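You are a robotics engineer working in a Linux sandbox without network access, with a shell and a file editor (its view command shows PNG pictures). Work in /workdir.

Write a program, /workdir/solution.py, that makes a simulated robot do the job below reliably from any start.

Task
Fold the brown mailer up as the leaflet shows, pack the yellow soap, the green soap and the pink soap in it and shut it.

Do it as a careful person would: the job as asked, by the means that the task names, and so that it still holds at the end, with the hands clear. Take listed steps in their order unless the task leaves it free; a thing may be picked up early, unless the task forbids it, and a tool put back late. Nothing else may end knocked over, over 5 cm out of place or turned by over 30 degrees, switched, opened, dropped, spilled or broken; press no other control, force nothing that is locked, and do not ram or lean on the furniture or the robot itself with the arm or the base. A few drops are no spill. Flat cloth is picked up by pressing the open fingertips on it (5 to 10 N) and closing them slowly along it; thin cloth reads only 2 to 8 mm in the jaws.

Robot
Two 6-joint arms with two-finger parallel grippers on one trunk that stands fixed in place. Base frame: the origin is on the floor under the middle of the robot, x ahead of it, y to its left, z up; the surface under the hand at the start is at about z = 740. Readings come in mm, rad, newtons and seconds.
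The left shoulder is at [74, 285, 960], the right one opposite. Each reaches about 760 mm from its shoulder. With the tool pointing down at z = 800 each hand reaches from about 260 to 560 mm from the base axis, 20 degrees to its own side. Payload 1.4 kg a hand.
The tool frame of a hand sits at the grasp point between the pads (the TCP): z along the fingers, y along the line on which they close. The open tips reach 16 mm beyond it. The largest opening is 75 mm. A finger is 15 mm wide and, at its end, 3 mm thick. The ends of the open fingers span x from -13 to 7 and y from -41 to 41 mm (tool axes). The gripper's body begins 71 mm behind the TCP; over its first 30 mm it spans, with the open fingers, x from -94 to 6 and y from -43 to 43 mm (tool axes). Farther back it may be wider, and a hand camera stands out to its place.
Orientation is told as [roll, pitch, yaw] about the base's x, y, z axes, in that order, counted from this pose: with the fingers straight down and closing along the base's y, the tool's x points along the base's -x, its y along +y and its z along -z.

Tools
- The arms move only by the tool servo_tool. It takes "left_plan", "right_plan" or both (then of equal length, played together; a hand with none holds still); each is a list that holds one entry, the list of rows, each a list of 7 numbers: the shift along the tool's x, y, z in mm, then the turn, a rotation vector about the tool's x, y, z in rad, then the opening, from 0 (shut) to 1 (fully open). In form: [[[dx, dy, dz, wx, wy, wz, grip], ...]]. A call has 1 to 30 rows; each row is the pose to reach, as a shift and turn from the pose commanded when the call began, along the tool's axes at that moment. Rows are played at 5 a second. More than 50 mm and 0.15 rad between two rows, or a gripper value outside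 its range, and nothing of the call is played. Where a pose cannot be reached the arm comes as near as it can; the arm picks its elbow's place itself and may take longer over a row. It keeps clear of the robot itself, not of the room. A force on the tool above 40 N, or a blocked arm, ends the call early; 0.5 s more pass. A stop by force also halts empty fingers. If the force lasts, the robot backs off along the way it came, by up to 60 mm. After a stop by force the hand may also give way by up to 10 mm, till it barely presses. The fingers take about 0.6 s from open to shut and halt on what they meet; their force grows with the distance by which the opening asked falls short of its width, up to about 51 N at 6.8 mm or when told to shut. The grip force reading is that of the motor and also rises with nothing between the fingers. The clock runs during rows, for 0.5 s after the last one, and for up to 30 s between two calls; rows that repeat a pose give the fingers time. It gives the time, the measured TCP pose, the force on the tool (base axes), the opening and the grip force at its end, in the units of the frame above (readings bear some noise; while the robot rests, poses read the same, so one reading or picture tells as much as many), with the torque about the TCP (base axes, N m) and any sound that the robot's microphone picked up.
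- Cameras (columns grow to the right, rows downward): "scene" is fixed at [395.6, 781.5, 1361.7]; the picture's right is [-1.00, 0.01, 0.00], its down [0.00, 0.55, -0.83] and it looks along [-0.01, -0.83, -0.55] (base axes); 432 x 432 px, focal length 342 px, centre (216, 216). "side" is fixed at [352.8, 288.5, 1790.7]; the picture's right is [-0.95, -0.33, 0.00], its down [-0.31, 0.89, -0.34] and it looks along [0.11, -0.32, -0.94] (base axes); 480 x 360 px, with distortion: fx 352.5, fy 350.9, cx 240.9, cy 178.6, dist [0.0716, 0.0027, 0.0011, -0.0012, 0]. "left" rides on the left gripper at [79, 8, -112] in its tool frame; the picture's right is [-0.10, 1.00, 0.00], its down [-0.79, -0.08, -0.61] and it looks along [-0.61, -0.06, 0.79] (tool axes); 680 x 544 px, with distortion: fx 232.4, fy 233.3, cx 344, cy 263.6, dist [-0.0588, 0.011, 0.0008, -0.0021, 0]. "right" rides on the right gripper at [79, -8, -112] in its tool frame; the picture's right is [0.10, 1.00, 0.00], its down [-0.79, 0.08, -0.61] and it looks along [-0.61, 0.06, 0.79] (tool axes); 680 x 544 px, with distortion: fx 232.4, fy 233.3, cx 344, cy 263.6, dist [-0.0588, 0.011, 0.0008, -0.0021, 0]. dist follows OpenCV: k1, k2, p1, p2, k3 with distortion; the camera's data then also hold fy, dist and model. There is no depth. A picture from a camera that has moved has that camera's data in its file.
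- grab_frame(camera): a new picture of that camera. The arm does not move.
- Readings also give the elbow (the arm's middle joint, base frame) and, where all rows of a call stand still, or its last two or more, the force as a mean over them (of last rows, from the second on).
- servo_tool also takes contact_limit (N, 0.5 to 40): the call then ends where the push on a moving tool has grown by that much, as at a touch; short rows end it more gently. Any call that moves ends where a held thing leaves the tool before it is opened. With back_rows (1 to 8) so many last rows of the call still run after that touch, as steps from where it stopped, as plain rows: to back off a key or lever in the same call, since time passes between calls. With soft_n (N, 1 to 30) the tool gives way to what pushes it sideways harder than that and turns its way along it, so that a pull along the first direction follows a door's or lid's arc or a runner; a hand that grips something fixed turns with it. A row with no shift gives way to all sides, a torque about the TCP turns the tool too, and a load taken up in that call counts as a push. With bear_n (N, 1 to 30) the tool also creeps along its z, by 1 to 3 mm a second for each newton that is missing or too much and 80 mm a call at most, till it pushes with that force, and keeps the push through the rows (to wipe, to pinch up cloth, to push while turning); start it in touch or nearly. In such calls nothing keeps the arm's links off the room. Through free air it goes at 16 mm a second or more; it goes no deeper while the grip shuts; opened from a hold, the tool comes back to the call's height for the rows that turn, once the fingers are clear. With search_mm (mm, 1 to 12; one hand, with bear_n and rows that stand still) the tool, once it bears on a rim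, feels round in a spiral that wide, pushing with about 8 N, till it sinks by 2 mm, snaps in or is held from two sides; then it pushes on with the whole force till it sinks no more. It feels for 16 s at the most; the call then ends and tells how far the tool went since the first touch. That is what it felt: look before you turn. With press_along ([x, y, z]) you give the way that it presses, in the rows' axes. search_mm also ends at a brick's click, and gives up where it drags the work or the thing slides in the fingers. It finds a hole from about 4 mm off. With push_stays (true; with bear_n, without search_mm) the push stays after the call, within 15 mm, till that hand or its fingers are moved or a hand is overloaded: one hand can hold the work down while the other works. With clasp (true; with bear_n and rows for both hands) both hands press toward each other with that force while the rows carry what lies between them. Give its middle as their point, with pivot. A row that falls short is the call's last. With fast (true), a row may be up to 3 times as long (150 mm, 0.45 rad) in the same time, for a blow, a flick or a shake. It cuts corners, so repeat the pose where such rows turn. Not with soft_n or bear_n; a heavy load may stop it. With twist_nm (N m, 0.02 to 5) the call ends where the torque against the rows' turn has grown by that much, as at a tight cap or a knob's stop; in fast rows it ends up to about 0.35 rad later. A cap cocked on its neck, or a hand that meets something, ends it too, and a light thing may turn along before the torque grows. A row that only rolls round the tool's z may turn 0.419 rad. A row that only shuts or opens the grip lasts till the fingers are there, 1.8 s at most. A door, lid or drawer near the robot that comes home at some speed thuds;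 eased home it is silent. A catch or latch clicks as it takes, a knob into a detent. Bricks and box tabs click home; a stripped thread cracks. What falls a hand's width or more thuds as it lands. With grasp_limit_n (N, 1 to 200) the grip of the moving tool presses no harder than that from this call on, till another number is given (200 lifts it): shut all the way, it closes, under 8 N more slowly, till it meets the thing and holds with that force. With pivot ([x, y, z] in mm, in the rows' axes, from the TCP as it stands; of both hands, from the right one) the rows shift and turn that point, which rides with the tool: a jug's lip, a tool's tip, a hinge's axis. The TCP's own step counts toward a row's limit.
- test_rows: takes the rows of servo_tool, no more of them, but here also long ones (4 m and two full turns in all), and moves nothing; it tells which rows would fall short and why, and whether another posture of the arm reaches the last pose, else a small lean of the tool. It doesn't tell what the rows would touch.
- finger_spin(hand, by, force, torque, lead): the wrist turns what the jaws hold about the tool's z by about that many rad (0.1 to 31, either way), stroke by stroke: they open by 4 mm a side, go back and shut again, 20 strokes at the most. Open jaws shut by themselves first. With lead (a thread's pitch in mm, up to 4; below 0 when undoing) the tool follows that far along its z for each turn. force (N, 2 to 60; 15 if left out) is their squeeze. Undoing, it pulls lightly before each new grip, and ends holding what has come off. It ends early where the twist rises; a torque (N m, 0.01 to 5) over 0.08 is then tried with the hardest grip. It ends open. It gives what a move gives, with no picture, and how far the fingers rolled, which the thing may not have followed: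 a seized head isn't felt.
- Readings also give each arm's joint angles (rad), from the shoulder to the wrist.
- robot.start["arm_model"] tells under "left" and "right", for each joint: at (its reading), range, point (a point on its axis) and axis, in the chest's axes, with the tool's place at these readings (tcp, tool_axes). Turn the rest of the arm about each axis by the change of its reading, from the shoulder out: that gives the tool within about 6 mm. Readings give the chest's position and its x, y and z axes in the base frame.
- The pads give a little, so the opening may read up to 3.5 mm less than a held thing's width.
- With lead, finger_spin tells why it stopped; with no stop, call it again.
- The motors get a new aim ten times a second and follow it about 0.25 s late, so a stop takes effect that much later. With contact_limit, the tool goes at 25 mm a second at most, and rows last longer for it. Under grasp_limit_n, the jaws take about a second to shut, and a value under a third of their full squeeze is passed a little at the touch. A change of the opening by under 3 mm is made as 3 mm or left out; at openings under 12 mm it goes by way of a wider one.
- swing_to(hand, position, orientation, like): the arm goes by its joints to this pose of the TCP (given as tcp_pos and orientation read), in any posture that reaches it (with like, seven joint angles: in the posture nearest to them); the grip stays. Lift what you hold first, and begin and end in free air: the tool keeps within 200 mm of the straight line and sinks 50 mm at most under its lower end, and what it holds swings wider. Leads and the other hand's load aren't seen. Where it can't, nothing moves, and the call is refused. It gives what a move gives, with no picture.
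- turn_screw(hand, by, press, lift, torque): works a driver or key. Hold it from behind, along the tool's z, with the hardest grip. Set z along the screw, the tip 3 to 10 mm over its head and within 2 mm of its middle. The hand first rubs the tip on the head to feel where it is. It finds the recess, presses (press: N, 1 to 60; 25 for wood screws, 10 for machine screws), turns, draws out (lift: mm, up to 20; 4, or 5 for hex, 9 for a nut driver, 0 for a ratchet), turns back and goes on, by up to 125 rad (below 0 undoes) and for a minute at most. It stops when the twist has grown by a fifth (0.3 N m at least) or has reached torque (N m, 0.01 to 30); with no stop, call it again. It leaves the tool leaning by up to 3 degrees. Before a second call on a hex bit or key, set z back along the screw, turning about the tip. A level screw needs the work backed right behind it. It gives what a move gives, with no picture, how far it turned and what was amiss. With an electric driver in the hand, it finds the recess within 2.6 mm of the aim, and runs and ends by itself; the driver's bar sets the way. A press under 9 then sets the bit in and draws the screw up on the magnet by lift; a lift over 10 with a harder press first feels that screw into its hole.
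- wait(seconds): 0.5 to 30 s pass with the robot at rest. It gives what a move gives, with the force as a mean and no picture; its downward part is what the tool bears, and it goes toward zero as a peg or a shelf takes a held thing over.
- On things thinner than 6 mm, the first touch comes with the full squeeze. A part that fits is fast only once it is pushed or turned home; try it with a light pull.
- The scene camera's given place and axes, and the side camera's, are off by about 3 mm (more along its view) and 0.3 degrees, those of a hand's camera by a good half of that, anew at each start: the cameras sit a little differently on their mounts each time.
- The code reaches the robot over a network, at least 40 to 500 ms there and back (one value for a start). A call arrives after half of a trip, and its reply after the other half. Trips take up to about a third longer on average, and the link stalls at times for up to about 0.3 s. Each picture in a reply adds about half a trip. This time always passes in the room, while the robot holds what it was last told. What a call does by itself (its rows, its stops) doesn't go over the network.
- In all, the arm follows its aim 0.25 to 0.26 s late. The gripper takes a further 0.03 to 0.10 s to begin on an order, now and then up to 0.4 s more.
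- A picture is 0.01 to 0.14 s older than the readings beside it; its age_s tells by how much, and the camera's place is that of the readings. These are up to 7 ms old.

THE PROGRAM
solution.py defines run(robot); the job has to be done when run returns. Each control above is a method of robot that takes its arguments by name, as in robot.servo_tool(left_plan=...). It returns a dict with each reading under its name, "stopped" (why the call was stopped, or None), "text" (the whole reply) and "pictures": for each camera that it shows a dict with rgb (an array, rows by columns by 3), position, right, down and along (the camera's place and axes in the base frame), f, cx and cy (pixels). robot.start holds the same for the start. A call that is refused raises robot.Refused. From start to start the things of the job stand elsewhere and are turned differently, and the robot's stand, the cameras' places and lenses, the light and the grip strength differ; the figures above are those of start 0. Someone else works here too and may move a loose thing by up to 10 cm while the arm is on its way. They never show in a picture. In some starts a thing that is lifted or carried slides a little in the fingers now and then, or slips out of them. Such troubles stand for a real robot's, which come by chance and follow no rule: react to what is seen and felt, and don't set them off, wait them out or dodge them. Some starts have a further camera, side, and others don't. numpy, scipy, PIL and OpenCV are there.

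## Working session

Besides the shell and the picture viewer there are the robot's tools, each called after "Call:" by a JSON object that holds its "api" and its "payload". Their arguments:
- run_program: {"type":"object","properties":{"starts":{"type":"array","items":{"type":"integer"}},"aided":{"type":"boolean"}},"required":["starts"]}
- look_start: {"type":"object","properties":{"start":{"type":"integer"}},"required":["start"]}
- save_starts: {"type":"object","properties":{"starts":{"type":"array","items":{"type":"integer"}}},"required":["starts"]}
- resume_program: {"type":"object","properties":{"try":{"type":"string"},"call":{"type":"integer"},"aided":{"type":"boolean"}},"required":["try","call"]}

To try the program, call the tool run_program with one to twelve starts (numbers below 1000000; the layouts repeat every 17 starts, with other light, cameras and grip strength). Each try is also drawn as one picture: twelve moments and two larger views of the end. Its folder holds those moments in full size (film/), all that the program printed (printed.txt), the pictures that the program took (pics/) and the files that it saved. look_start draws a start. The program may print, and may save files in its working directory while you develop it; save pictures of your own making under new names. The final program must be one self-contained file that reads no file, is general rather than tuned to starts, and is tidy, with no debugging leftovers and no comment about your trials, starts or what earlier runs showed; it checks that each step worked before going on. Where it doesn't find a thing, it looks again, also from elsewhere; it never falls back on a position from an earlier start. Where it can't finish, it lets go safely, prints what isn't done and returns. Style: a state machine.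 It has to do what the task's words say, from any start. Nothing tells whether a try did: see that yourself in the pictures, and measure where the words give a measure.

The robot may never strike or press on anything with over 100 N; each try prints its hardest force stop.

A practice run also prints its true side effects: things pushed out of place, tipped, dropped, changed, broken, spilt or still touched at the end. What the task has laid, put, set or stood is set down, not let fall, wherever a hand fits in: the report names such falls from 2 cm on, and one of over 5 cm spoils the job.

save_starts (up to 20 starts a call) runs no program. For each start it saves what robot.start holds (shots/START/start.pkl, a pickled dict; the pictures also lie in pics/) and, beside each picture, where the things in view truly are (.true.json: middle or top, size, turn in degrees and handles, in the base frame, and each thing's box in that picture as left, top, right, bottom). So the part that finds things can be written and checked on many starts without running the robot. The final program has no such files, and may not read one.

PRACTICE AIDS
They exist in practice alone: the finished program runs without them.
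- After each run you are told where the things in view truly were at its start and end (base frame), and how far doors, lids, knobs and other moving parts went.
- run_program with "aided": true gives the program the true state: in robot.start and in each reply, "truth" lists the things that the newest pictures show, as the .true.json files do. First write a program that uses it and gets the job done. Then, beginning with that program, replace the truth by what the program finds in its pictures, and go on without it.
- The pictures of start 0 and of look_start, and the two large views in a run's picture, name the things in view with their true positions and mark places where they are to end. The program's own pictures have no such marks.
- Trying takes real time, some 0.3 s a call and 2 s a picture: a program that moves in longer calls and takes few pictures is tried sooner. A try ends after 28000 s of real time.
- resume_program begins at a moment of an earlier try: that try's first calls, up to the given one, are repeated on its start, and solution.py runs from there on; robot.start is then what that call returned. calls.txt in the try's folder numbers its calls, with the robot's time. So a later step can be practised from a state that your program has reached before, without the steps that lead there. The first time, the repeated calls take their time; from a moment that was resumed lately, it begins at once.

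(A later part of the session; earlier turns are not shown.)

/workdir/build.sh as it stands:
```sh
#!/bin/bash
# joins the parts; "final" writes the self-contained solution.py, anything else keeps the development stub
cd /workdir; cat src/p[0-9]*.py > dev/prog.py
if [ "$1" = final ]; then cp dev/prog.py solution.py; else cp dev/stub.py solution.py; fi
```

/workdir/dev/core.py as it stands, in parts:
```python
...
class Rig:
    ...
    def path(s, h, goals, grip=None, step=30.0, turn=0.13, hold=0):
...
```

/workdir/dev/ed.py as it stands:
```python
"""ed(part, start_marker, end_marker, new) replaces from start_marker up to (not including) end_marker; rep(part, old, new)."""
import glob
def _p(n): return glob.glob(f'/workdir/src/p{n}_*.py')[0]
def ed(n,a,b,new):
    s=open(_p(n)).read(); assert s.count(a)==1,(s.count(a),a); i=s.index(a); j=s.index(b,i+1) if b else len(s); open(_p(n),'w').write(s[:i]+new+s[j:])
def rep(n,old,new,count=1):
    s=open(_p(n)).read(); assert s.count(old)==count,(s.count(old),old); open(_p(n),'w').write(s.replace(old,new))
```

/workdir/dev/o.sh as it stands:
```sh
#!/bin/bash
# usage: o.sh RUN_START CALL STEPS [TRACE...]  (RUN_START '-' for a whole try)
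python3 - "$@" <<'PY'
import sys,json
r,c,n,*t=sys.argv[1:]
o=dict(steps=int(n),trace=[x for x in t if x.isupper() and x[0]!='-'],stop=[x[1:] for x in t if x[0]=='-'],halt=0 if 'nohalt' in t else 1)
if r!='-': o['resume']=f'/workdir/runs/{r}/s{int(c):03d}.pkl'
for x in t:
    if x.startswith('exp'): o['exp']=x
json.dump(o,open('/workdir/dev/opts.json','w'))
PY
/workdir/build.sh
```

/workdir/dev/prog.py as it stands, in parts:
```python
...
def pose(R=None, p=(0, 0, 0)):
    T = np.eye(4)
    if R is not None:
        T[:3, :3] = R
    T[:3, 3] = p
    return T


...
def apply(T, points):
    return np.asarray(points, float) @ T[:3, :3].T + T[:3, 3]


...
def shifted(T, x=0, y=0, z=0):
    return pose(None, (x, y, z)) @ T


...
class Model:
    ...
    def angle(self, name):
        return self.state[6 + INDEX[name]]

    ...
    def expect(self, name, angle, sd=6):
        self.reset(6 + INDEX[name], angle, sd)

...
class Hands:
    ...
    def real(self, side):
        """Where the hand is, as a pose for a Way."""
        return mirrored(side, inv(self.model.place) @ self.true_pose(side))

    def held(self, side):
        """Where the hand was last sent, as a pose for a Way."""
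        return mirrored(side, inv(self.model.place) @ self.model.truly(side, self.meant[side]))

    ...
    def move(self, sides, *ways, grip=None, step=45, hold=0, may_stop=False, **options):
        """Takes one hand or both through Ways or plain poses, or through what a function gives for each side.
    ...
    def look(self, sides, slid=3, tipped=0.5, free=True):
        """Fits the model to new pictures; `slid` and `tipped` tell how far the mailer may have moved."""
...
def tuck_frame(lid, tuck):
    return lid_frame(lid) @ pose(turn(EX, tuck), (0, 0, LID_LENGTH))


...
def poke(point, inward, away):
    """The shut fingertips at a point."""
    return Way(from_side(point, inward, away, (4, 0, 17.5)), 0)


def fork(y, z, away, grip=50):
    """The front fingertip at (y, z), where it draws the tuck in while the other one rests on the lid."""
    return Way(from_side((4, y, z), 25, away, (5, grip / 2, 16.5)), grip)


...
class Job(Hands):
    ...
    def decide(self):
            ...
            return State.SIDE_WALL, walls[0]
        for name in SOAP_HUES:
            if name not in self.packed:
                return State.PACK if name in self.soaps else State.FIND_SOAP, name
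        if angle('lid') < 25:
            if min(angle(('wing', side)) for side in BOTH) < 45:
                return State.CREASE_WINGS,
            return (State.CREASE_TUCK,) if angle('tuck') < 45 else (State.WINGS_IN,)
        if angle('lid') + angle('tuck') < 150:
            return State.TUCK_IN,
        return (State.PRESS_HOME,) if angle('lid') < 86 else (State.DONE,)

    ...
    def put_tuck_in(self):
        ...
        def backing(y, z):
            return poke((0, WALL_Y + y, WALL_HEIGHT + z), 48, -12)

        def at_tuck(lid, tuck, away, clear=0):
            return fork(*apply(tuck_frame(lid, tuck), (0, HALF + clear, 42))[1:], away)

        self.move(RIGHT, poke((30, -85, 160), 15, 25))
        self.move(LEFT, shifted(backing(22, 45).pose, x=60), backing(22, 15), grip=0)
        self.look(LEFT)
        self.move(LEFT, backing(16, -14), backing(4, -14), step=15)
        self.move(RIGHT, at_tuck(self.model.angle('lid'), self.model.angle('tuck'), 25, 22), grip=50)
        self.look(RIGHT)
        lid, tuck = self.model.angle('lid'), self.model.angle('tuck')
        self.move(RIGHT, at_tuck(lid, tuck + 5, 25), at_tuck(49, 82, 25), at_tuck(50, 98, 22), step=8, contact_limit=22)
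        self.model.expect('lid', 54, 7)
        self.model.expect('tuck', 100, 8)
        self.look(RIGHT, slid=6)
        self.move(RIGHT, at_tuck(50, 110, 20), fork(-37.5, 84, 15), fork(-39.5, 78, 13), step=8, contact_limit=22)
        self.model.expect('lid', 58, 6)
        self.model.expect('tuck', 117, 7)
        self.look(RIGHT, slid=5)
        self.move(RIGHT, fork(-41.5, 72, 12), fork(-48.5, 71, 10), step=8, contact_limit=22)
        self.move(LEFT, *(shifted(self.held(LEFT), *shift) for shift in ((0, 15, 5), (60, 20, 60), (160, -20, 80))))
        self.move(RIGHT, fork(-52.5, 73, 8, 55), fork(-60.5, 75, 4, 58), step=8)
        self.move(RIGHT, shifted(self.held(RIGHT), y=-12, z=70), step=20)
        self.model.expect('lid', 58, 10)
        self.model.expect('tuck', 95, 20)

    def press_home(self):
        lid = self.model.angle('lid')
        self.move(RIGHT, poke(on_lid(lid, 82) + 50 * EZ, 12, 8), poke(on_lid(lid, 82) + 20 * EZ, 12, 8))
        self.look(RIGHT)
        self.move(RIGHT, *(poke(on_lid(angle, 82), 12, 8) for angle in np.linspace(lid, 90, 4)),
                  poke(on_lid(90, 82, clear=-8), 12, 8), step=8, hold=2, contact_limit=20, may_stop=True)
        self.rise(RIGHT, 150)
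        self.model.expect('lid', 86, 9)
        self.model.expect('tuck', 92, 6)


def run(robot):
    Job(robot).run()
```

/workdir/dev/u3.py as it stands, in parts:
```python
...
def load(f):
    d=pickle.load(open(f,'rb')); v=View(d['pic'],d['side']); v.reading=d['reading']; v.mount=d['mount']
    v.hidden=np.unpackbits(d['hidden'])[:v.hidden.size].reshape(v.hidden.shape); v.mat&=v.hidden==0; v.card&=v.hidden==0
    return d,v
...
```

View /workdir/tmp/m.png

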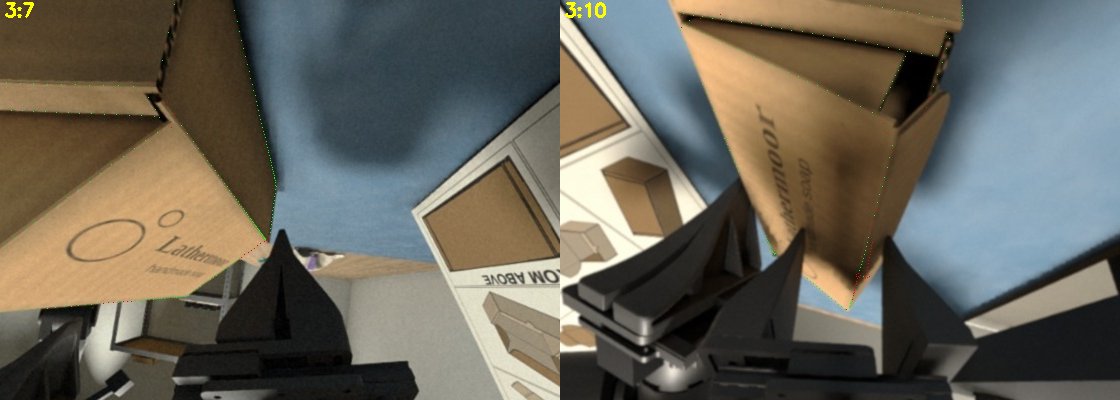

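```bash
cd /workdir && sed -n 329,400p dev/ops.py; grep -n "tuckfork\|backstop" dev/exp*.py dev/log.txt | head; tail -40 dev/log.txt
```

```text
def span(front,rear,k=18,x=12):
    """Fingertips at (forward, up) from the lid's hinge: pose and opening."""
    A,B=(vec(x,51.5-p[0],63.3+p[1]) for p in (front,rear)); y=unit(B-A)
    z=-np.cross(EX,y)*c(k)-EX*n(k)
    return tipose((A+B)/2,z,np.cross(y,z),vec(5,0,16.5)),np.linalg.norm(A-B)
def tuckin(s,sd=1):
    s.note('tuckin')
    def go(rows,**k):
        C=[span(a,b) for a,b in rows]
        return s.both([T for T,o in C],grip=[o for T,o in C],hands=(sd,),**k)
    s.mv(sd,[up(s.here(sd),14,18),up(s.here(sd),45,40)],grip=74); s.travel(span((125,88),(52,96))[0],74,hands=(sd,)); s.look(sd,'above',True,free=True); M=s.M
    phi,tau=deg(s.ang[[IDX['lid'],IDX['tuck']]]); fe=99.3*n(phi)+59*n(phi+tau)+6; h0=(fe-73)/np.tan(rad(phi))+3
    if phi<30: raise SystemExit
    for i,(a,b) in enumerate((((fe,h0-10),(fe-73,h0)),((112,30),(39,38)),((100,22),(28,27)),((93,18),(24,20)),((92,13),(23,14)),((94,10),(24,8)),((112,22),(42,8)),((140,20),(72,-3)))):
        go([(a,b)],step=10,contact_limit=25); s.look(sd,str(np.round(a+b))); s.dry or log('   want',apply(s.here(1),TIP)); s.M=M
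        if i==1: s.mv(-sd,[up(s.here(-sd),10,20),up(s.here(-sd),50,110)])
        if not s.dry and s.truth['brown mailer']['tilt']>8: raise SystemExit
    s.stay(3); go([((140,60),(72,45))]); s.look(sd,'off'); s.stay(10); s.look(sd,'later'); s.pic('scene')
def poke(p,t,k=15,x=0):
    """Shut fingertips at (forward, up) from the lid's hinge, pointing back by t and inward by k."""
    Rm=rotv(EX*rad(t))@rotv(EY*rad(k))
    return tipose(vec(x,51.5-p[0],63.3+p[1]),Rm@-EZ,Rm@EX,vec(4,0,17.5))
def onlid(phi,r,off=1.5): return vec(r*n(phi)-off*c(phi),r*c(phi)+off*n(phi))
def ontuck(phi,tau,l,off=1.5): return onlid(phi,99.3,0)+onlid(phi+tau,l,off)
def presslid(s,sd=1,to=78):
    s.note('presslid'); s.expect(lid=42); P=lambda p,dz=0: poke(onlid(p,84)+(0,dz),10,18,15)
    s.mv(sd,[up(s.here(sd),14,10,-8),up(s.here(sd),30,10,-25)]); s.travel(P(42,35),0,hands=(sd,)); s.look(sd,'above',True,free=True)
    s.mv(sd,[P(40),P(48)],step=10); s.expect(lid=48); s.look(sd,'holds',free=True)
    s.mv(-sd,[up(s.here(-sd),10,20),up(s.here(-sd),40,110,-20)])
    s.mv(sd,[P(p) for p in np.linspace(52,to,5)],step=10); s.expect(lid=to); s.look(sd,'pressed',free=True); s.stay(3)
    s.mv(sd,[P(p) for p in (65,55,45)]+[P(42,25)],step=15); s.expect(lid=45); s.look(sd,'off',free=True)
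def backstop(s,sd=-1):
    s.note('backstop'); B=lambda f,h: poke((f,h),-12,48)
    s.mv(-sd,poke((130,90),25,15,30),grip=0)
    s.travel(up(B(-22,45),0,60),0,hands=(sd,)); s.mv(sd,B(-22,15)); s.look(sd,'above',True,free=True)
    s.mv(sd,[B(-16,-14),B(-4,-14)],step=15); s.look(sd,'behind',free=True)
def tuckpush(s,sd=1):
    s.note('tuckpush'); phi,tau=deg(s.ang[[IDX['lid'],IDX['tuck']]])
    P=lambda p,a,l=40,off=2.5: poke(ontuck(p,a,l,off),38,12)
    s.mv(sd,P(phi,tau,off=22),grip=0); s.look(sd,'above',True,free=True)
    for p,a in ((phi,tau+5),(phi,80),(phi,92),(phi,103),(phi,112),(50,114),(56,113),(62,111)):
        s.mv(sd,P(p,a),step=8,contact_limit=20); s.expect(lid=p,tuck=a); s.look(sd,f'{p:.0f},{a:.0f}',free=True); s.dry or log('      want',apply(P(p,a),TIP))
        if not s.dry and s.truth['brown mailer']['tilt']>8: raise SystemExit
    s.look(-sd,'left')
    s.mv(sd,poke((125,35),38,12)); s.look(sd,'off',free=True); s.pic('scene')
def home(s,sd=1):
    s.note('home'); P=lambda p,dz=0: poke(onlid(p,80)+(0,dz),15,12)
    s.mv(-sd,[up(s.here(-sd),10,0,15),up(s.here(-sd),70,20,15),up(s.here(-sd),80,150,-40)]); s.mv(sd,[poke((120,75),30,12),P(60,18)]); s.look(sd,'above',free=True)
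    s.mv(sd,[P(p) for p in (60,70,80,90)]+[P(90,-8)],step=8,contact_limit=20,hold=2); s.expect(lid=90,tuck=90); s.look(sd,'down')
    s.mv(sd,[P(90,10),P(90,60)],step=15); s.look(sd,'off',free=True); s.stay(10); s.look(sd,'later'); s.pic('scene')
def fork(p,t,w,k=25,x=4):
    """The front fingertip's inner corner at (forward, up) from the lid's hinge, pointing back by t."""
    Rm=rotv(EX*rad(t))@rotv(EY*rad(k))
    return tipose(vec(x,51.5-p[0],63.3+p[1]),Rm@-EZ,Rm@EX,vec(5,w/2,16.5))
def tuckfork(s,sd=1):
    s.note('tuckfork'); phi,tau=deg(s.ang[[IDX['lid'],IDX['tuck']]])
    def go(p,t,w,tag,**k):
        s.both([fork(p,t,w)],grip=[w],hands=(sd,),step=8,contact_limit=22); s.expect(**k); s.look(sd,tag,free=True,tip=vec(5,w/2,16.5))
        s.dry or log('      want',apply(fork(p,t,w),vec(5,w/2,16.5)),'rear',apply(s.real(sd),vec(5,-w/2,16.5)))
        if not s.dry and s.truth['brown mailer']['tilt']>8: raise SystemExit
    s.mv(sd,fork(ontuck(phi,tau,42,24),25,50),grip=50); s.look(sd,'above',True,free=True)
    for p,a,t in ((phi,tau+5,25),(49,82,25),(50,98,22),(50,110,20)): go(ontuck(p,a,42),t,50,f'{p:.0f},{a:.0f}',lid=p,tuck=a)
    for p,t,w,e in (((89,21),15,50,(52,112)),((91,15),13,50,(58,112)),((93,9),12,50,(65,108)),((100,8),10,50,(70,103)),((120,10),4,55,(78,97)),((135,4),3,55,(88,92)),((135,-4),4,55,(90,90))):
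        if p[0]>130: s.strict=0
        go(p,t,w,str(p),lid=e[0],tuck=e[1])
        if p==(100,8): s.dump('v'); s.mv(-sd,[up(s.here(-sd),5,0,15),up(s.here(-sd),60,60,20),up(s.here(-sd),80,160,-20)])
    s.stay(3); s.mv(sd,[up(s.here(sd),15),up(s.here(sd),70)],step=15); s.look(sd,'off',free=True); s.stay(10); s.look(sd,'later'); s.pic('scene')
  w 0.0
  w 0.0
  w 0.0
  w 0.0
  w 0.0
  w 0.0
  w 0.0
  w 0.0 [0. 0. 0.]
  w 0.0 [0. 0. 0.]
  w 0.0 [0. 0. 0.]
  w 0.0 [0. 0. 0.]
  w 0.0 [0. 0. 0.]
  w 0.0 [0. 0. 0.]
```

```bash
cd /workdir && ls shots/0 shots/0/pics | head -30; python3 - <<'E'
import json,glob
f=sorted(glob.glob('/workdir/shots/0/**/*scene*.true.json',recursive=True))[0]
d=json.load(open(f))
T=d if isinstance(d,list) else d.get('things',d)
for t in T:
    if 'tuck' in t['name'] or t['name'].endswith('lid') or t['name']=='brown mailer': print(t)
E
sed -n 180,213p dev/ops.py; sed -n 233,273p dev/ops.py; ls *.md notes* 2>/dev/null
```

```text
shots/0:
pics
start.pkl

shots/0/pics:
000_left.json
000_left.png
000_left.true.json
000_right.json
000_right.png
000_right.true.json
000_scene.json
000_scene.png
000_scene.true.json
000_side.json
000_side.png
000_side.true.json
{'name': 'brown mailer', 'centre': [371.0, -9.0, 741.0], 'size': [196.0, 103.0, 3.0], 'yaw': -105.0, 'tilt': 0, 'foot_top_z': [740.0, 743.0], 'box': [195, 222, 245, 269]}
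def lidf(phi,back=90): return hinge((0,51.5,0),EX,rad(back-90))@pose(rotv(EX*rad(phi)),(0,51.5,63.3))
def tuckgrip(phi,tau,k,x=45,l=22,back=0):
    z=-vec(n(k),0,c(k))
    return lidf(phi)@pose(rotv(EX*rad(tau)),(0,0,99.3))@tipose(vec(x,0,l)-back*z,z,(c(k),0,-n(k)))
def corner(phi,w,l=32,m=35,r=58,out=15,rel=0,off=0):
    """Both fingertips round a wing's hinge: pose and opening."""
    a=vec(86.5+l*c(w)+1.5*n(w),-l*n(w)+1.5*c(w)+off,r); b=vec(86.5-m,1.5+off,r)
    y=unit(b-a); z=vec(-n(out),-n(rel),-c(out)); z=unit(z-(z@y)*y*0); x=unit(np.cross(y,z))
    T=tipose((a+b)/2,z,x,vec(6.5,0,16))
    return lidf(phi)@T,np.linalg.norm((b-a)-((b-a)@z)*z)
def lidgrip(phi,k=62,x=72,r=52,back=0):
    z=-vec(n(k),0,c(k))
    return lidf(phi)@tipose(vec(x,0,r)-back*z,z,(c(k),0,-n(k)))
def ridge(p,w,k=30,t=0,x=10,phi=0,F=None):
    """Front fingertip at p=(forward, up) from the lid's hinge, the other one w behind it."""
    Rm=rotv(EX*rad(t))@rotv(EY*rad(k))
    return lidf(phi)@tipose(vec(x,-p[0],p[1]),Rm@-EZ,Rm@EX,vec(5,w/2,17))
def tuckfold(s,sd=1,phi=38):
    s.note('tuckfold')
    s.mv(-sd,[lidgrip(0,back=90),lidgrip(0,back=62)],grip=36); s.look(-sd,'beside',True,free=True)
    s.mv(-sd,lidgrip(0),step=20); s.mv(-sd,lidgrip(0),grip=0)
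    s.mv(-sd,[up(lidgrip(a),-2) for a in np.linspace(0,phi,6)]); s.expect(lid=phi); s.look(-sd,'lid held')
    R=lambda p,w,t: ridge(p,w,k=20,t=t,phi=phi)
    s.mv(sd,[up(R((-25,146),60,-phi),30,60),R((-25,146),60,-phi)],grip=60); s.look(sd,'above',True,free=True)
    def P(a,t,f,l=46,w=66):
        return s.push(sd,R((l*n(a)-2*c(a),99.3+l*c(a)+2*n(a)),w,t),f*vec(0,-c(a+phi),-n(a+phi)))
    s.mv(sd,[P(a,-phi,2+a/20) for a in (-10,5,20,35,50,65)],grip=66,step=14); s.expect(tuck=65); s.look(sd,'65')
    s.mv(sd,[P(a,t,7) for a,t in ((80,-33),(95,-27),(110,-20))],step=14); s.expect(tuck=110); s.look(sd,'110')
    s.both([R((w-4,r),w,t) for w,r,t in ((52,74,-12),(40,66,-5))],grip=[52,40],hands=(sd,),step=14); s.expect(tuck=130); s.look(sd,'straddle')
    s.both([R((w-1.5,62),w,0) for w in (30,20,12)],grip=[30,20,12],hands=(sd,)); s.expect(tuck=165); s.look(sd,'pinched'); s.stay(4)
    s.both([R((35,66),45,-5),R((55,85),70,-15),R((55,130),70,-25)],grip=[45,70,70],hands=(sd,)); s.expect(tuck=97); s.look(sd,'off',free=True); s.pic('scene')
    s.mv(sd,tipose([150,20,200],lean(180,25),FWD))
    s.mv(-sd,[up(lidgrip(a),-1) for a in np.linspace(phi,-12,7)]); s.expect(lid=-12); s.look(-sd,'back')
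    s.mv(-sd,lidgrip(0)); s.expect(lid=0); letgo(s,-sd,30,85); s.look(-sd,'off',free=True)
def tuckturn(s,sd=1,k=50):
    s.note('tuckturn')
    s.mv(sd,[tuckgrip(0,10,k,back=110),tuckgrip(0,0,k,back=62)],grip=40); s.look(sd,'beside',True,free=True)
    s.mv(sd,tuckgrip(0,0,k),step=20); s.mv(sd,tuckgrip(0,0,k),grip=0); s.look(sd,'gripped')
    s.mv(sd,[tuckgrip(-a*.27,a,k) for a in np.linspace(0,115,12)[1:]],step=25); s.expect(lid=-31,tuck=115); s.look(sd,'turned'); s.stay(4)
    s.mv(sd,[tuckgrip(p,a,k) for p,a in ((-22,95),(-12,75),(-5,66))]); s.expect(lid=-5,tuck=66); letgo(s,sd,30,70); s.look(sd,'off',free=True); s.pic('scene')
def shove(s,sd,goal):
    T=s.here(sd); M=s.M; G=[]
    for a,z in ((0,2),(1,2),(1,-2)): s.M=between(M,goal,a); G.append(s.W(HAND[sd],side(sd,up(T,z))))
    if not s.dry: s.M=M
    s.go(HAND[sd],G,step=20,turn=.08); s.look(sd,'moved')
def wings(s,phi0,to=52):
    s.note('wings')
    def go(rows,**k):
        C=[corner(p,w,**q) for p,w,q in rows]
        return s.both([T for T,o in C],grip=[o for T,o in C],**k)
    go([(phi0,0,dict(r=150,off=-20,rel=-20,m=5)),(phi0,0,dict(r=125,off=14,rel=-15,m=20)),(phi0,0,dict(r=105,off=18,rel=-8))]); s.looks('behind',True,free=True)
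    go([(phi0,0,dict(off=16))],step=20); s.looks('low',free=True)
    M=s.M
    go([(phi0,w,{}) for w in (0,20,40,60,80,100,108)],step=12); s.expect(wing=100); s.looks('folded'); s.pic('scene'); s.M=M
    go([(p,108,{}) for p in np.linspace(phi0,30,5)[1:]],step=12); s.expect(lid=30); s.looks('30'); s.M=M
    go([(p,100,dict(rel=(p-30)*.5)) for p in np.linspace(30,to,4)[1:]],step=12); s.expect(lid=to,wing=90); s.looks('down'); s.pic('scene')
    go([(to,75,dict(rel=10,off=4)),(to,75,dict(rel=10,off=25,r=90))],step=20); s.expect(lid=35);  s.both(tipose([150,0,170],lean(180,15),FWD)); s.looks('off',free=True); s.pic('scene')
def roof(phi,tau,t,l=33,k=15,x=0,wmax=72):
    """Front fingertip on the tuck, the other one on the lid: pose and opening."""
    A=apply(lidf(phi)@pose(rotv(EX*rad(tau)),(0,0,99.3)),(x,1.5,l)); u=vec(0,c(t),n(t)); N=vec(0,c(phi),n(phi))
    w=(1.5-(A-vec(0,51.5,63.3))@N)/(u@N)
    w=wmax if (A+w*u-vec(0,51.5,63.3))@vec(0,-n(phi),c(phi))>99.3 else min(w,wmax)
    Rm=rotv(EX*rad(t))@rotv(EY*rad(k))
    return tipose(A,Rm@-EZ,Rm@EX,vec(5,w/2,17)),w
def lidpress(phi,r,t,w,k=15,x=0,dz=0):
    Rm=rotv(EX*rad(t))@rotv(EY*rad(k))
    return up(tipose(apply(lidf(phi),(x,1.5,r)),Rm@-EZ,Rm@EX,vec(5,-w/2,17)),dz),w
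def shut(s,sd,phi,tau):
    s.note('shut'); go=lambda C,**k: s.both([T for T,o in C],grip=[o for T,o in C],hands=(sd,),**k)
    T,o=roof(phi,tau,15,l=42,wmax=50); go([(up(T,40,60,-20),50),(up(T,22),50)]); s.look(sd,'above',True,free=True); M=s.M
    go([roof(phi,tau,15,l=42,wmax=50),roof(5,78,15,l=40,wmax=60),roof(15,95,15,l=38)],step=12); s.expect(lid=15,tuck=95); s.look(sd,'15'); s.M=M
    go([roof(25,110,18,l=36),roof(35,120,20,l=34),roof(45,122,20)],step=12); s.expect(lid=45,tuck=122); s.look(sd,'45'); s.pic('scene'); s.M=M
    go([roof(55,120,20),roof(65,114,20,l=30)],step=10,contact_limit=14); s.expect(lid=65,tuck=114); s.look(sd,'65'); s.pic('scene')
    go([lidpress(68,50,18,70),lidpress(75,60,15,65),lidpress(85,70,12,60),lidpress(90,75,10,60,dz=-8)],step=10,contact_limit=20,hold=2); s.expect(lid=90,tuck=90); s.look(sd,'90')
    go([lidpress(90,75,10,60,dz=40),lidpress(90,75,10,60,dz=90)]); s.look(sd,'off',free=True); s.stay(10); s.look(sd,'later'); s.pic('scene')
```

```bash
cd /workdir && grep -l "tuckfold\|tuckfork" runs/*/*.txt | head -20; grep -h -A14 "tuckfold" runs/*/*.txt | cut -c1-220 | head -60
```

```text
runs/063_start0/log.txt
runs/064_start0/log.txt
runs/065_start0/log.txt
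runs/077_start0/log.txt
runs/077_start0/printed.txt
== tuckfold t=311 call=252
v04 beside l [127.   51.3 139.1] F [ 0.4 -0.5  1.3] w36 hit0.64 d 11.7 sag [ 3.5 -0.9  2.1] box(414,-5,741,-84) lid=-1 bearL=90 wingL=-1 outerL=90 topL=76 innerL=103 outerR=90 topR=81 innerR=98
v05 lid held l [ 68.8  52.5 117.5] F [-0.7 -2.   1.2] w2 hit0.42 d 2.3 box(411,-4,742,-85) back=88 fearL=90 bearL=90 wingL=-1 outerL=90 topL=76 innerL=103 topR=81
v06 above r [ -3.6  31.3 238.3] F [ 1.3 -3.  -2. ] w70 hit0.72 d 7.9 sag [-5.8 -5.6 -7.2] box(411,-4,742,-85) front=88 back=88 fearL=90 bearL=90 wingL=-1 outerL=90 topL=77 innerL=102
v07 90 r [  3.3  26.1 190.9] F [ 8.3  0.7 24. ] w71 hit0.18 d 3.5 box(411,-4,741,-85) front=88 back=88 tuck=-19 fearL=90 bearL=90 wingL=-1 outerL=90 topL=77 innerL=102
v08 125 r [ 16.4  21.3 143.8] F [-1.1  1.1  6.1] w70 hit0.61 d 12.1 box(405,-5,742,-87) back=89 tuck=6 fearL=90 bearL=90 wingL=-1 outerL=90 topL=77 innerL=102 topR=81
v09 straddle r [ 16.3  34.3 142.5] F [ 5.5 -0.4 22.4] w41 hit0.68 d 4.8 box(401,-5,743,-89) tilt=1 back=90 lid=1 tuck=9 fearL=90 bearL=90 wingL=-1 outerL=90 topL=77 innerL=102 topR=81
v10 pinched r [ 17.8  52.9 138.5] F [ 4.6 -1.  24.9] w12 hit0.57 d 3.8 box(400,-5,748,-87) tilt=7 back=90 lid=7 tuck=4 fearL=90 bearL=90 wingL=-1 outerL=90 topL=77 innerL=102 topR=81
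v11 off r [  1.7  19.3 165.5] F [ 0.2 10.5 -5.3] w71 hit0.64 d 9.7 sag [-38.3  -2.5   0.8] box(375,-18,756,-92) tilt=4 back=90 lid=-1 tuck=12 fearL=90 bearL=90 wingL=1 outerL=90 topL=77 innerL=102 topR=81
DUMP m call 271
--
== tuckfold t=311 call=252
v04 beside l [127.8  46.  142.4] F [ 0.5 -0.4  1.3] w36 hit0.66 d 4.7 sag [ 3.  -1.   1.4] box(418,-7,741,-83) lid=-1 bearL=90 wingL=-1 outerL=90 topL=80 innerL=99 outerR=90 topR=81 innerR=98
v05 lid held l [ 65.2  51.1 114.1] F [-1.  -4.3  0.8] w2 hit0.42 d 3.9 box(414,-5,743,-85) tilt=2 back=89 lid=-1 bearL=90 wingL=-1 outerL=90 topL=80 innerL=99 outerR=90 topR=81
v06 above r [ -2.8  63.  235.5] F [ 1.9 -4.4 -1.8] w0 hit0.73 d 9.6 sag [-3.4 -1.5 -9.3] box(414,-5,743,-86) tilt=2 front=89 back=89 lid=-1 fearL=90 bearL=90 wingL=-1 outerL=90 topL=80 innerL=99
v07 90 r [  4.1  79.  177. ] F [-0.5  8.1 10.1] w66 hit0.48 d 4.9 box(408,-6,742,-88) front=89 back=89 lid=-2 tuck=27 wingL=-1 outerL=90 topL=80 innerL=99 outerR=90 topR=81 innerR=98
v08 125 r [  4.9  90.8 153.9] F [ 2.   2.5 10.8] w65 hit0.51 d 4.8 box(407,-5,741,-88) front=89 back=90 lid=-3 tuck=30 wingL=-1 outerL=90 topL=80 innerL=99 outerR=90 topR=81 innerR=98
v09 straddle r [  1.1  83.9 145.1] F [ 3.7  5.8 14.6] w36 hit0.65 d 7.1 box(407,-5,741,-89) front=89 back=91 lid=-4 tuck=35 wingL=-1 outerL=90 topL=80 innerL=99 outerR=90 topR=81 innerR=98
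v10 pinched r [  0.1  78.3 134.7] F [1.9 1.5 8.6] w11 hit0.69 d 1.5 box(406,-5,742,-89) front=89 back=91 lid=-4 tuck=33 outerL=90 topL=80 innerL=99 outerR=90 topR=81 innerR=98
v11 off r [ -7.7  91.9 187.2] F [-1.   9.9 -1.5] w69 hit0.58 d 7.8 sag [-44.6  -8.5  -8.7] box(382,-9,750,-92) tilt=4 front=90 back=91 lid=-2 tuck=31 wingL=2 outerL=90 topL=80 innerL=99 outerR=90 topR=81 innerR=98
DUMP m call 271
--
== tuckfold t=311 call=252
v00 beside l [127.3  47.4 140.9] F [-0.1 -0.1  1.4] w36 hit0.63 d 6.7 sag [ 3.  -1.2  1.7] box(418,-7,741,-83) lid=-1 bearL=90 wingL=-1 outerL=90 topL=80 innerL=99 fearR=90 outerR=90 topR=81 innerR=98
v01 lid held l [ 69.6  21.6 106.9] F [-1.8 -1.6  3.7] w2 hit0.41 d 3.2 box(407,-6,742,-88) front=89 back=91 lid=32 bearL=90 wingL=-3 outerL=90 topL=81 innerL=98 outerR=90 topR=81
v02 above r [  7.1  -5.8 194.1] F [ 3.3 -4.8  0.5] w60 hit0.78 d 1.3 sag [ 3.9  2.6 -4.6] box(408,-6,741,-88) front=89 back=91 lid=32 tuck=2 wingL=-3 outerL=90 topL=81 bearR=90 outerR=90 topR=81 innerR=98
v03 65 r [ 11.5 -31.1 130.6] F [ 1.4 -3.1 12.4] w66 hit0.56 d 2.4 box(410,-5,745,-89) tilt=2 front=89 back=91 lid=36 tuck=64 wingL=-3 outerL=90 topL=83 fearR=90 outerR=90 topR=81 innerR=98
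v04 110 r [ 16.4 -17.3 109.8] F [-0.5 -1.4  6.9] w66 hit0.56 d 3.1 box(426,1,747,-84) tilt=3 front=89 back=91 lid=38 tuck=101 wingL=-4 outerL=90 topL=84 fearR=90 outerR=90 topR=81 innerR=98
v05 straddle r [ 14.1 -11.  100.9] F [ 2.7 -6.2 12.5] w41 hit0.52 d 3.1 box(441,8,749,-80) tilt=4 front=89 back=91 lid=41 tuck=124 wingL=-6 outerL=90 topL=84 innerL=95 fearR=90 wingR=-2 topR=81 innerR=98
v06 pinched r [ 17.4  -2.7 101.7] F [  4.9 -12.1   7.2] w24 hit0.46 d 3.7 box(453,15,750,-76) tilt=5 front=89 back=91 lid=42 tuck=142 wingL=-7 outerL=90 topL=84 innerL=95 wingR=-3 topR=81 innerR=98
v07 off r [ -2.1  -8.4 143.4] F [ 1.1 -3.3 -1.3] w70 hit0.50 d 5.3 sag [-7.8 -2.3 -2.9] box(437,5,750,-80) tilt=5 front=90 back=91 lid=39 tuck=84 wingL=-4 outerL=90 topL=84 fearR=90 wingR=-1 outerR=90 topR=81 innerR=98
  unreachable right [169.3  13.4 198.5] (array([ 0.1,  1. ,  0.5,  1.6,  1. , -0.1]), -0.11061781080516853)
   > right hand out of reach, approached as far as the arm can: row 13 (row 13: joint 4 at its end (1 is at the shoulder); short by 7.0 mm and 0.07 rad)
v09 back l [60.5 79.4 95.7] F [-0.6 -3.5  1.7] w2 hit0.07 d 0.8 box(424,10,774,-82) tilt=29 front=90 back=91 lid=17 tuck=84 wingL=-1 outerL=90 topL=84 fearR=90 wingR=-1 outerR=90 topR=81
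v10 off l [123.3  19.1 135.5] F [ 1.4 -2.8 -0.3] w30 hit0.50 d 9.7 sag [-13.7   1.2   4.2] box(461,15,741,-117) front=90 back=90 lid=18 tuck=81 wingL=-1 outerL=90 topL=84 bearR=90 wingR=-1 outerR=90 topR=81 innerR=98
DUMP m call 279
```

```bash
cd /workdir && grep -h -A45 "tuckfork" runs/*/*.txt | cut -c1-200 | tail -60
```

```text
== tuckfork t=466 call=363
v02 above r [  6.9 -49.2 156.6] F [ 0.8 -3.   0. ] w50 hit0.68 d 2.8 sag [6.5 5.7 2.1] box(409,-49,741,-85) front=90 back=91 lid=47 tuck=61 wingL=88 outerL=90 topL=80 innerL=99 fearR=90 wingR=88 outer
v03 47,66 r [  3.2 -62.6 116. ] F [ 0.3 -1.4  2.5] w50 hit0.73 d 1.9 sag [8.7 5.7 1.3] box(409,-49,741,-85) front=90 back=91 lid=47 tuck=68 wingL=88 outerL=90 topL=80 innerL=99 fearR=90 wingR=88 outer
      want [  4.  -60.1 116.9] rear [  2.4 -17.6 137.8]
v04 49,82 r [  2.2 -60.9 101.1] F [-0.7 -0.8  2.7] w50 hit0.65 d 2.1 sag [9.7 3.8 1.5] box(412,-48,741,-86) front=90 back=91 lid=51 tuck=79 wingL=88 outerL=90 topL=80 innerL=99 fearR=90 wingR=88 outer
      want [  4.  -56.1 102. ] rear [  0.9 -15.5 122. ]
v05 50,98 r [  2.3 -51.9  93.7] F [ 2.2 -5.   1.6] w50 hit0.72 d 2.9 sag [11.2  2.6  1.9] box(416,-48,741,-86) front=90 back=91 lid=53 tuck=94 wingL=88 outerL=90 topL=80 innerL=99 wingR=88 outerR=90 t
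      want [  4.  -48.1  92.3] rear [  3.3  -4.9 110.8]
v06 50,110 r [  0.7 -47.8  87.6] F [ 1.2 -6.6  2. ] w50 hit0.71 d 1.5 sag [14.9  3.7  4.3] box(419,-49,741,-84) front=90 back=91 lid=56 tuck=102 wingL=88 outerL=90 topL=80 innerL=99 fearR=90 wingR=88 
      want [  4.  -40.3  88.2] rear [  2.5  -0.1 102.6]
v07 (89, 21) r [ -0.2 -43.7  82.5] F [ 1.8 -6.2  1.5] w50 hit0.59 d 3.0 sag [15.8  3.3  3.9] box(423,-50,741,-83) front=90 back=91 lid=56 tuck=111 wingL=88 outerL=90 topL=80 innerL=99 fearR=90 wingR=8
      want [  4.  -37.5  84.3] rear [ 0.6  4.4 96.1]
v08 (91, 15) r [ -1.8 -38.4  74.1] F [ 0.9 -7.9  3.4] w50 hit0.57 d 5.9 sag [14.6  1.   2.2] box(424,-50,741,-82) front=90 back=91 lid=58 tuck=118 fearL=90 wingL=88 outerL=90 topL=80 innerL=99 fearR=9
      want [  4.  -39.5  78.3] rear [ 0.  10.1 86.3]
v09 (93, 9) r [ -1.7 -36.6  74.6] F [-0.2 -5.6  2.9] w50 hit0.65 d 1.1 sag [10.7 -1.9 -0.3] box(425,-52,741,-81) front=90 back=91 lid=58 tuck=120 wingL=88 outerL=90 topL=80 innerL=99 fearR=90 wingR=88
      want [  4.  -41.5  72.3] rear [-0.4 12.2 85.5]
v10 (100, 8) r [ -0.4 -37.4  73. ] F [-3.   0.9  3.3] w50 hit0.68 d 0.5 sag [ 2.7 -6.9 -3.6] box(424,-53,741,-80) front=90 back=91 lid=58 tuck=119 wingL=88 outerL=90 topL=80 innerL=99 fearR=90 wingR=8
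      want [  4.  -48.5  71.3] rear [-0.6 11.4 84. ]
DUMP v call 381
v11 (120, 10) r [  4.2 -49.5  74.3] F [-0.3 -1.3  2.7] w54 hit0.70 d 2.8 sag [-10.   -7.6  -6.5] box(418,-59,741,-81) front=89 back=91 lid=64 tuck=106 wingL=88 outerL=90 topL=80 innerL=99 fearR=90 win
      want [  4.  -68.5  73.3] rear [ 2.5  5.  81.3]
v12 (135, 4) r [ 10.9 -55.9  64.7] F [-1.2  5.3  1.5] w54 hit0.59 d 4.7 sag [-2.6 -2.  -1.4] front=89 back=91 lid=84 tuck=95 wingL=89 outerL=90 topL=80 innerL=99 fearR=90 wingR=89 outerR=90 topR=81 in
      want [  4.  -83.5  67.3] rear [ 3.6 -1.4 65.5]
--
    backstop(s); s.dump('u'); tuckfork(s)
                              ~~~~~~~~^^^
  File "/workdir/dev/ops.py", line 393, in tuckfork
    go(p,t,w,str(p),lid=e[0],tuck=e[1])
    ~~^^^^^^^^^^^^^^^^^^^^^^^^^^^^^^^^^
  File "/workdir/dev/ops.py", line 388, in go
    if not s.dry and s.truth['brown mailer']['tilt']>8: raise SystemExit
                     ~~~~~~~^^^^^^^^^^^^^^^^
KeyError: 'brown mailer'
```

```bash
cd /workdir && cat > /tmp/e1.py <<'E'
import sys; sys.path.insert(0,'/workdir/dev')
from ed import *
ed(6,'        def at_tuck(lid, tuck, away, clear=0):','    def press_home(self):','''        def at_tuck(lid, tuck, away, clear=0):
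            return fork(*apply(tuck_frame(lid, tuck), (0, HALF + clear, 42))[1:], away, 70)

        def draw(*ways):
            self.move(RIGHT, *(way._replace(pose=shifted(way.pose, *beyond)) for way in ways), step=8, contact_limit=22)

        self.move(RIGHT, poke((30, -85, 160), 15, 25))
        self.move(LEFT, shifted(backing(22, 45).pose, x=60), backing(22, 15), grip=0)
        self.look(LEFT)
        self.move(LEFT, backing(16, -14), backing(3, -14), step=15)
        self.move(RIGHT, at_tuck(self.model.angle('lid'), self.model.angle('tuck'), 25, 22), grip=70)
        self.look(RIGHT)
        lid, beyond = min(self.model.angle('lid'), 49), np.zeros(3)  # the soft arm must aim beyond where it is to push
        draw(at_tuck(self.model.angle('lid'), self.model.angle('tuck') + 5, 25))
        for tuck in (85, 102, 114, 114, 114):
            way = at_tuck(lid, tuck, 35 - tuck / 7.5)
            draw(way)
            self.model.expect('lid', lid + 2, 6)
            self.model.expect('tuck', tuck - 6, 9)
            self.look(RIGHT, slid=6, free=False)
            short = way.pose[:3, 3] - self.real(RIGHT)[:3, 3]
            if tuck == 114 and short[1] < 3:
                break
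            beyond += np.clip(short, -6, 6)
        draw(fork(-38, 80, 15, 70), fork(-40, 73, 12, 66))
        self.model.expect('lid', 58, 6)
        self.model.expect('tuck', 117, 9)
        self.look(RIGHT, slid=5, free=False)
        beyond *= 0.4
        draw(fork(-48.5, 72, 10))
        self.move(LEFT, *(shifted(self.held(LEFT), *shift) for shift in ((0, 15, 5), (60, 20, 60), (160, -20, 80))))
        self.move(RIGHT, fork(-56, 73, 8, 52), fork(-66, 73, 4, 54), step=8)
        self.move(RIGHT, shifted(self.held(RIGHT), y=-12, z=70), step=20)
        self.model.expect('lid', 60, 10)
        self.model.expect('tuck', 90, 20)

''')
rep(6,"if angle('lid') + angle('tuck') < 150:","if angle('tuck') < 80:")
E
python3 /tmp/e1.py && dev/o.sh 100_start3 452 3
```

```text
(no output)
```

Call:
{"api": "resume_program", "payload": {"try": "100_start3", "call": 452, "aided": true}}

```text
start 3: the program ran to its end; ended at 918 s after 95 calls; force stops 0; side effects: none; picture: runs/101_start3/film.png
truly, at the start (base frame, mm): brown mailer middle [288.0, -18.0, 741.0], turned -116.0 degrees; yellow soap middle [309.0, 285.0, 748.0], turned -110.0 degrees; brown mailer inside top [292.0, -20.0, 743.0], turned -116.0 degrees; green soap middle [285.0, -373.0, 748.0], turned -63.0 degrees; pink soap middle [374.0, -386.0, 748.0], turned -96.0 degrees; brown mailer front wall middle [214.0, 18.0, 741.0], turned to 0.0 degrees (shut 90.0, open 0.0); brown mailer right lid wing middle [389.0, -188.0, 741.0], turned to 0.0 degrees (shut 90.0, open 0.0); brown mailer back wall middle [363.0, -54.0, 741.0], turned to -0.0 degrees (shut 90.0, open 0.0); brown mailer left front ear middle [265.0, 123.0, 741.0], turned to -0.0 degrees (shut 90.0, open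 0.0); brown mailer left outer wall middle [344.0, 99.0, 741.0], turned to -0.0 degrees (shut 90.0, open 0.0); brown mailer right back ear middle [311.0, -159.0, 741.0], turned to 0.0 degrees (shut 90.0, open 0.0); brown mailer left back ear middle [413.0, 53.0, 741.0], turned to 0.0 degrees (shut 90.0, open 0.0); brown mailer right front ear middle [164.0, -89.0, 741.0], turned to -0.0 degrees (shut 90.0, open 0.0); brown mailer left wall top middle [359.0, 131.0, 741.0], turned to -0.0 degrees (shut 90.0, open 0.0); brown mailer right outer wall middle [232.0, -135.0, 741.0], turned to -0.0 degrees (shut 90.0, open 0.0); brown mailer right inner wall middle [202.0, -197.0, 741.0], turned to -0.0 degrees (shut 90.0, open 0.0)
truly, at the end (base frame, mm): brown mailer middle [395.0, -39.0, 741.0], turned -79.0 degrees; green soap middle [423.0, -98.0, 751.0], turned -79.0 degrees; pink soap middle [412.0, -38.0, 751.0], turned -79.0 degrees; brown mailer right lid wing middle [409.0, -126.0, 820.0], turned to 88.1 degrees (shut 90.0, open 0.0); brown mailer left lid wing middle [376.0, 47.0, 820.0], turned to 88.1 degrees (shut 90.0, open 0.0); brown mailer left wall top middle [377.0, 54.0, 805.0], turned to 81.6 degrees (shut 90.0, open 0.0); brown mailer right wall top middle [413.0, -133.0, 805.0], turned to 82.5 degrees (shut 90.0, open 0.0); brown mailer left outer wall middle [376.0, 58.0, 773.0], turned to 89.6 degrees (shut 90.0, open 0.0); brown mailer right outer wall middle [413.0, -136.0, 773.0], turned to 89.6 degrees (shut 90.0, open 0.0); brown mailer left inner wall middle [377.0, 51.0, 775.0], turned to 97.6 degrees (shut 90.0, open 0.0); brown mailer right inner wall middle [412.0, -129.0, 775.0], turned to 96.8 degrees (shut 90.0, open 0.0); brown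 mailer tuck flap middle [349.0, -48.0, 854.0], turned to 77.4 degrees (shut 90.0, open 0.0); brown mailer lid middle [407.0, -37.0, 838.0], turned to 47.1 degrees (shut 90.0, open 0.0); brown mailer front wall middle [344.0, -49.0, 773.0], turned to 89.5 degrees (shut 90.0, open 0.0); brown mailer back wall middle [445.0, -30.0, 773.0], turned to 91.2 degrees (shut 90.0, open 0.0); mailer leaflet middle [689.0, 64.0, 873.0], turned -85.0 degrees
truly, parts that move: brown mailer front wall turns from 90 (shut) to 0 (open) degrees: 0 at the start, 0 to 89.5 on the way, 89.5 at the end; brown mailer right lid wing turns from 90 (shut) to 0 (open) degrees: 0 at the start, 0 to 95.4 on the way, 88.1 at the end; brown mailer back wall turns from 90 (shut) to 0 (open) degrees: -0 at the start, -0 to 91.2 on the way, 91.2 at the end; brown mailer left front ear turns from 90 (shut) to 0 (open) degrees: -0 at the start, -0 to -0 on the way, -0 at the end; brown mailer left outer wall turns from 90 (shut) to 0 (open) degrees: -0 at the start, -0 to 89.6 on the way, 89.6 at the end; brown mailer right back ear turns from 90 (shut) to 0 (open) degrees: 0 at the start, 0 to 0 on the way, 0 at the end; brown mailer left back ear turns from 90 (shut) to 0 (open) degrees: 0 at the start, 0 to 89.5 on the way, 89.5 at the end; brown mailer right front ear turns from 90 (shut) to 0 (open) degrees: -0 at the start, -0 to 89.5 on the way, 89.5 at the end
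```

```bash
cd /workdir && cat runs/101_start3/log.txt
```

```text
== TUCK_IN [] call 452 t=766
  put_tuck_in  v0 L[-1 78 75] lag5 jump3 ag65 st3 box(402,-31,-90) lid=47 tuck=60 wL=88 wR=88
  put_tuck_in  v1 R[  0 -36 155] lag1 jump2 ag62 st1 box(402,-31,-90)
  put_tuck_in  v2 R[  0 -28 116] lag3 jump4 ag64 st2 box(404,-31,-90) tuck=79
  put_tuck_in  v3 R[  0 -18 105] lag9 jump5 ag65 st5 box(408,-32,-89) tuck=96
  put_tuck_in  v4 R[  1 -10 103] lag13 jump7 ag66 st9 box(414,-33,-86) tuck=105
  put_tuck_in  v5 R[  0  -1 104] lag13 jump3 ag67 st6 box(417,-35,-83) tuck=116
  put_tuck_in  v6 R[-1 -6 87] lag11 jump6 ag61 st4 box(422,-32,-82) lid=54
  survey  v7 R[154 -35 169] lag3 jump13 v8 L[165  17 170] lag4 jump20 ag76/74 st14 box(408,-36,-81) lid=47 tuck=75 wL=88 wR=88
== TUCK_IN [] call 484 t=817
  put_tuck_in  v9 L[ 0 77 76] lag4 jump2 ag67 st3 box(408,-36,-81)
  put_tuck_in  v10 R[  0 -38 141] lag1 jump1 ag64 st2 box(408,-36,-81)
  put_tuck_in  v11 R[  0 -25 119] lag2 jump3 ag65 st3 box(409,-35,-82) tuck=83
  put_tuck_in  v12 R[  0 -14 107] lag4 jump2 ag64 st3 box(411,-35,-81) tuck=102
  put_tuck_in  v13 R[  0  -7 103] lag6 jump3 ag64 st7 box(413,-35,-81) tuck=111
  put_tuck_in  v14 R[  0  -4 102] lag8 jump3 ag68 st4 box(416,-36,-79) tuck=114
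  put_tuck_in  v15 R[ 0 -7 81] lag6 jump2 ag59 st5 box(418,-36,-79) lid=55 tuck=116~127
     > 509 stopped in row 3 (right hand): the held thing left the tool; the commanded pose is now the measured one
  survey  v16 R[153 -43 170] lag2 jump14 v17 L[162  22 171] lag1 jump17 ag74/75 st13 box(403,-38,-79) lid=46 tuck=77 wL=88 wR=88
== TUCK_IN [] call 518 t=870
  put_tuck_in  v18 L[-1 73 78] lag3 jump3 ag68 st3 box(403,-38,-79)
  put_tuck_in  v19 R[ -2 -34 140] lag1 jump3 ag64 st3 box(403,-38,-78)
  put_tuck_in  v20 R[  2 -24 118] lag2 jump3 ag68 st6 box(404,-38,-79) tuck=86
  put_tuck_in  v21 R[  0 -14 108] lag5 jump1 ag65 st4 box(405,-37,-79) tuck=102
  put_tuck_in  v22 R[  0  -6 103] lag7 jump1 ag63 st5 box(406,-37,-79) tuck=112
  put_tuck_in  v23 R[ -1 -10  80] lag7 jump1 ag58 st3 box(406,-36,-79) lid=56 tuck=112~122
  survey  v24 R[152 -46 169] lag3 jump12 v25 L[163  18 171] lag1 jump13 ag76/76 st11 box(395,-39,-79) lid=47 tuck=77 wL=88 wR=88
== TUCK_IN [] call 547 t=917
stopped
```

```bash
cd /workdir && cat > /tmp/e1.py <<'E'
import sys; sys.path.insert(0,'/workdir/dev')
from ed import *
ed(6,'        def draw(*ways):','    def press_home(self):','''        def draw(*ways):
            self.move(RIGHT, *(way._replace(place=aim) for way in ways), step=8, contact_limit=22)

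        self.move(RIGHT, poke((30, -85, 160), 15, 25))
        self.move(LEFT, shifted(backing(22, 45).pose, x=60), backing(22, 15), grip=0)
        self.look(LEFT)
        self.move(LEFT, backing(16, -14), backing(2, -14), step=15)
        self.move(RIGHT, at_tuck(self.model.angle('lid'), self.model.angle('tuck'), 25, 22), grip=70)
        self.look(RIGHT)
        lid, aim = min(self.model.angle('lid'), 49), self.model.place
        draw(at_tuck(self.model.angle('lid'), self.model.angle('tuck') + 5, 25))
        for tuck in (88, 106, 119, 119, 119, 119):  # both soft arms give way, so the aim goes beyond the mailer
            way = at_tuck(lid, tuck, 35 - tuck / 7.5)
            draw(way)
            self.model.expect('lid', lid + 1, 6)
            self.model.expect('tuck', tuck - 6, 9)
            self.look(RIGHT, slid=6, free=False)
            _, short, low = np.clip(way.pose[:3, 3] - self.real(RIGHT)[:3, 3], -8, 8)
            if tuck == 119 and short < 3:
                break
            aim = aim @ pose(None, (0, 1.4 * short, 0.5 * low))
        draw(fork(-34, 86, 16, 56), fork(-35, 80, 13, 44), fork(-39, 76, 12, 40))
        self.model.expect('lid', 68, 9)
        self.model.expect('tuck', 117, 9)
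        self.look(RIGHT, slid=5, free=False)
        self.move(RIGHT, fork(-56, 75, 9, 56), step=8)
        self.move(LEFT, *(shifted(self.held(LEFT), *shift) for shift in ((0, 15, 5), (60, 20, 60), (160, -20, 80))))
        self.move(RIGHT, fork(-72, 72, 4, 58), step=8)
        self.move(RIGHT, shifted(self.held(RIGHT), y=-12, z=70), step=20)
        self.model.expect('lid', 65, 12)
        self.model.expect('tuck', 90, 20)

''')
rep(6,"if angle('tuck') < 80:","if angle('lid') < 56 or angle('tuck') < 82:")
E
python3 /tmp/e1.py && dev/o.sh 101_start3 452 3
```

```text
(no output)
```

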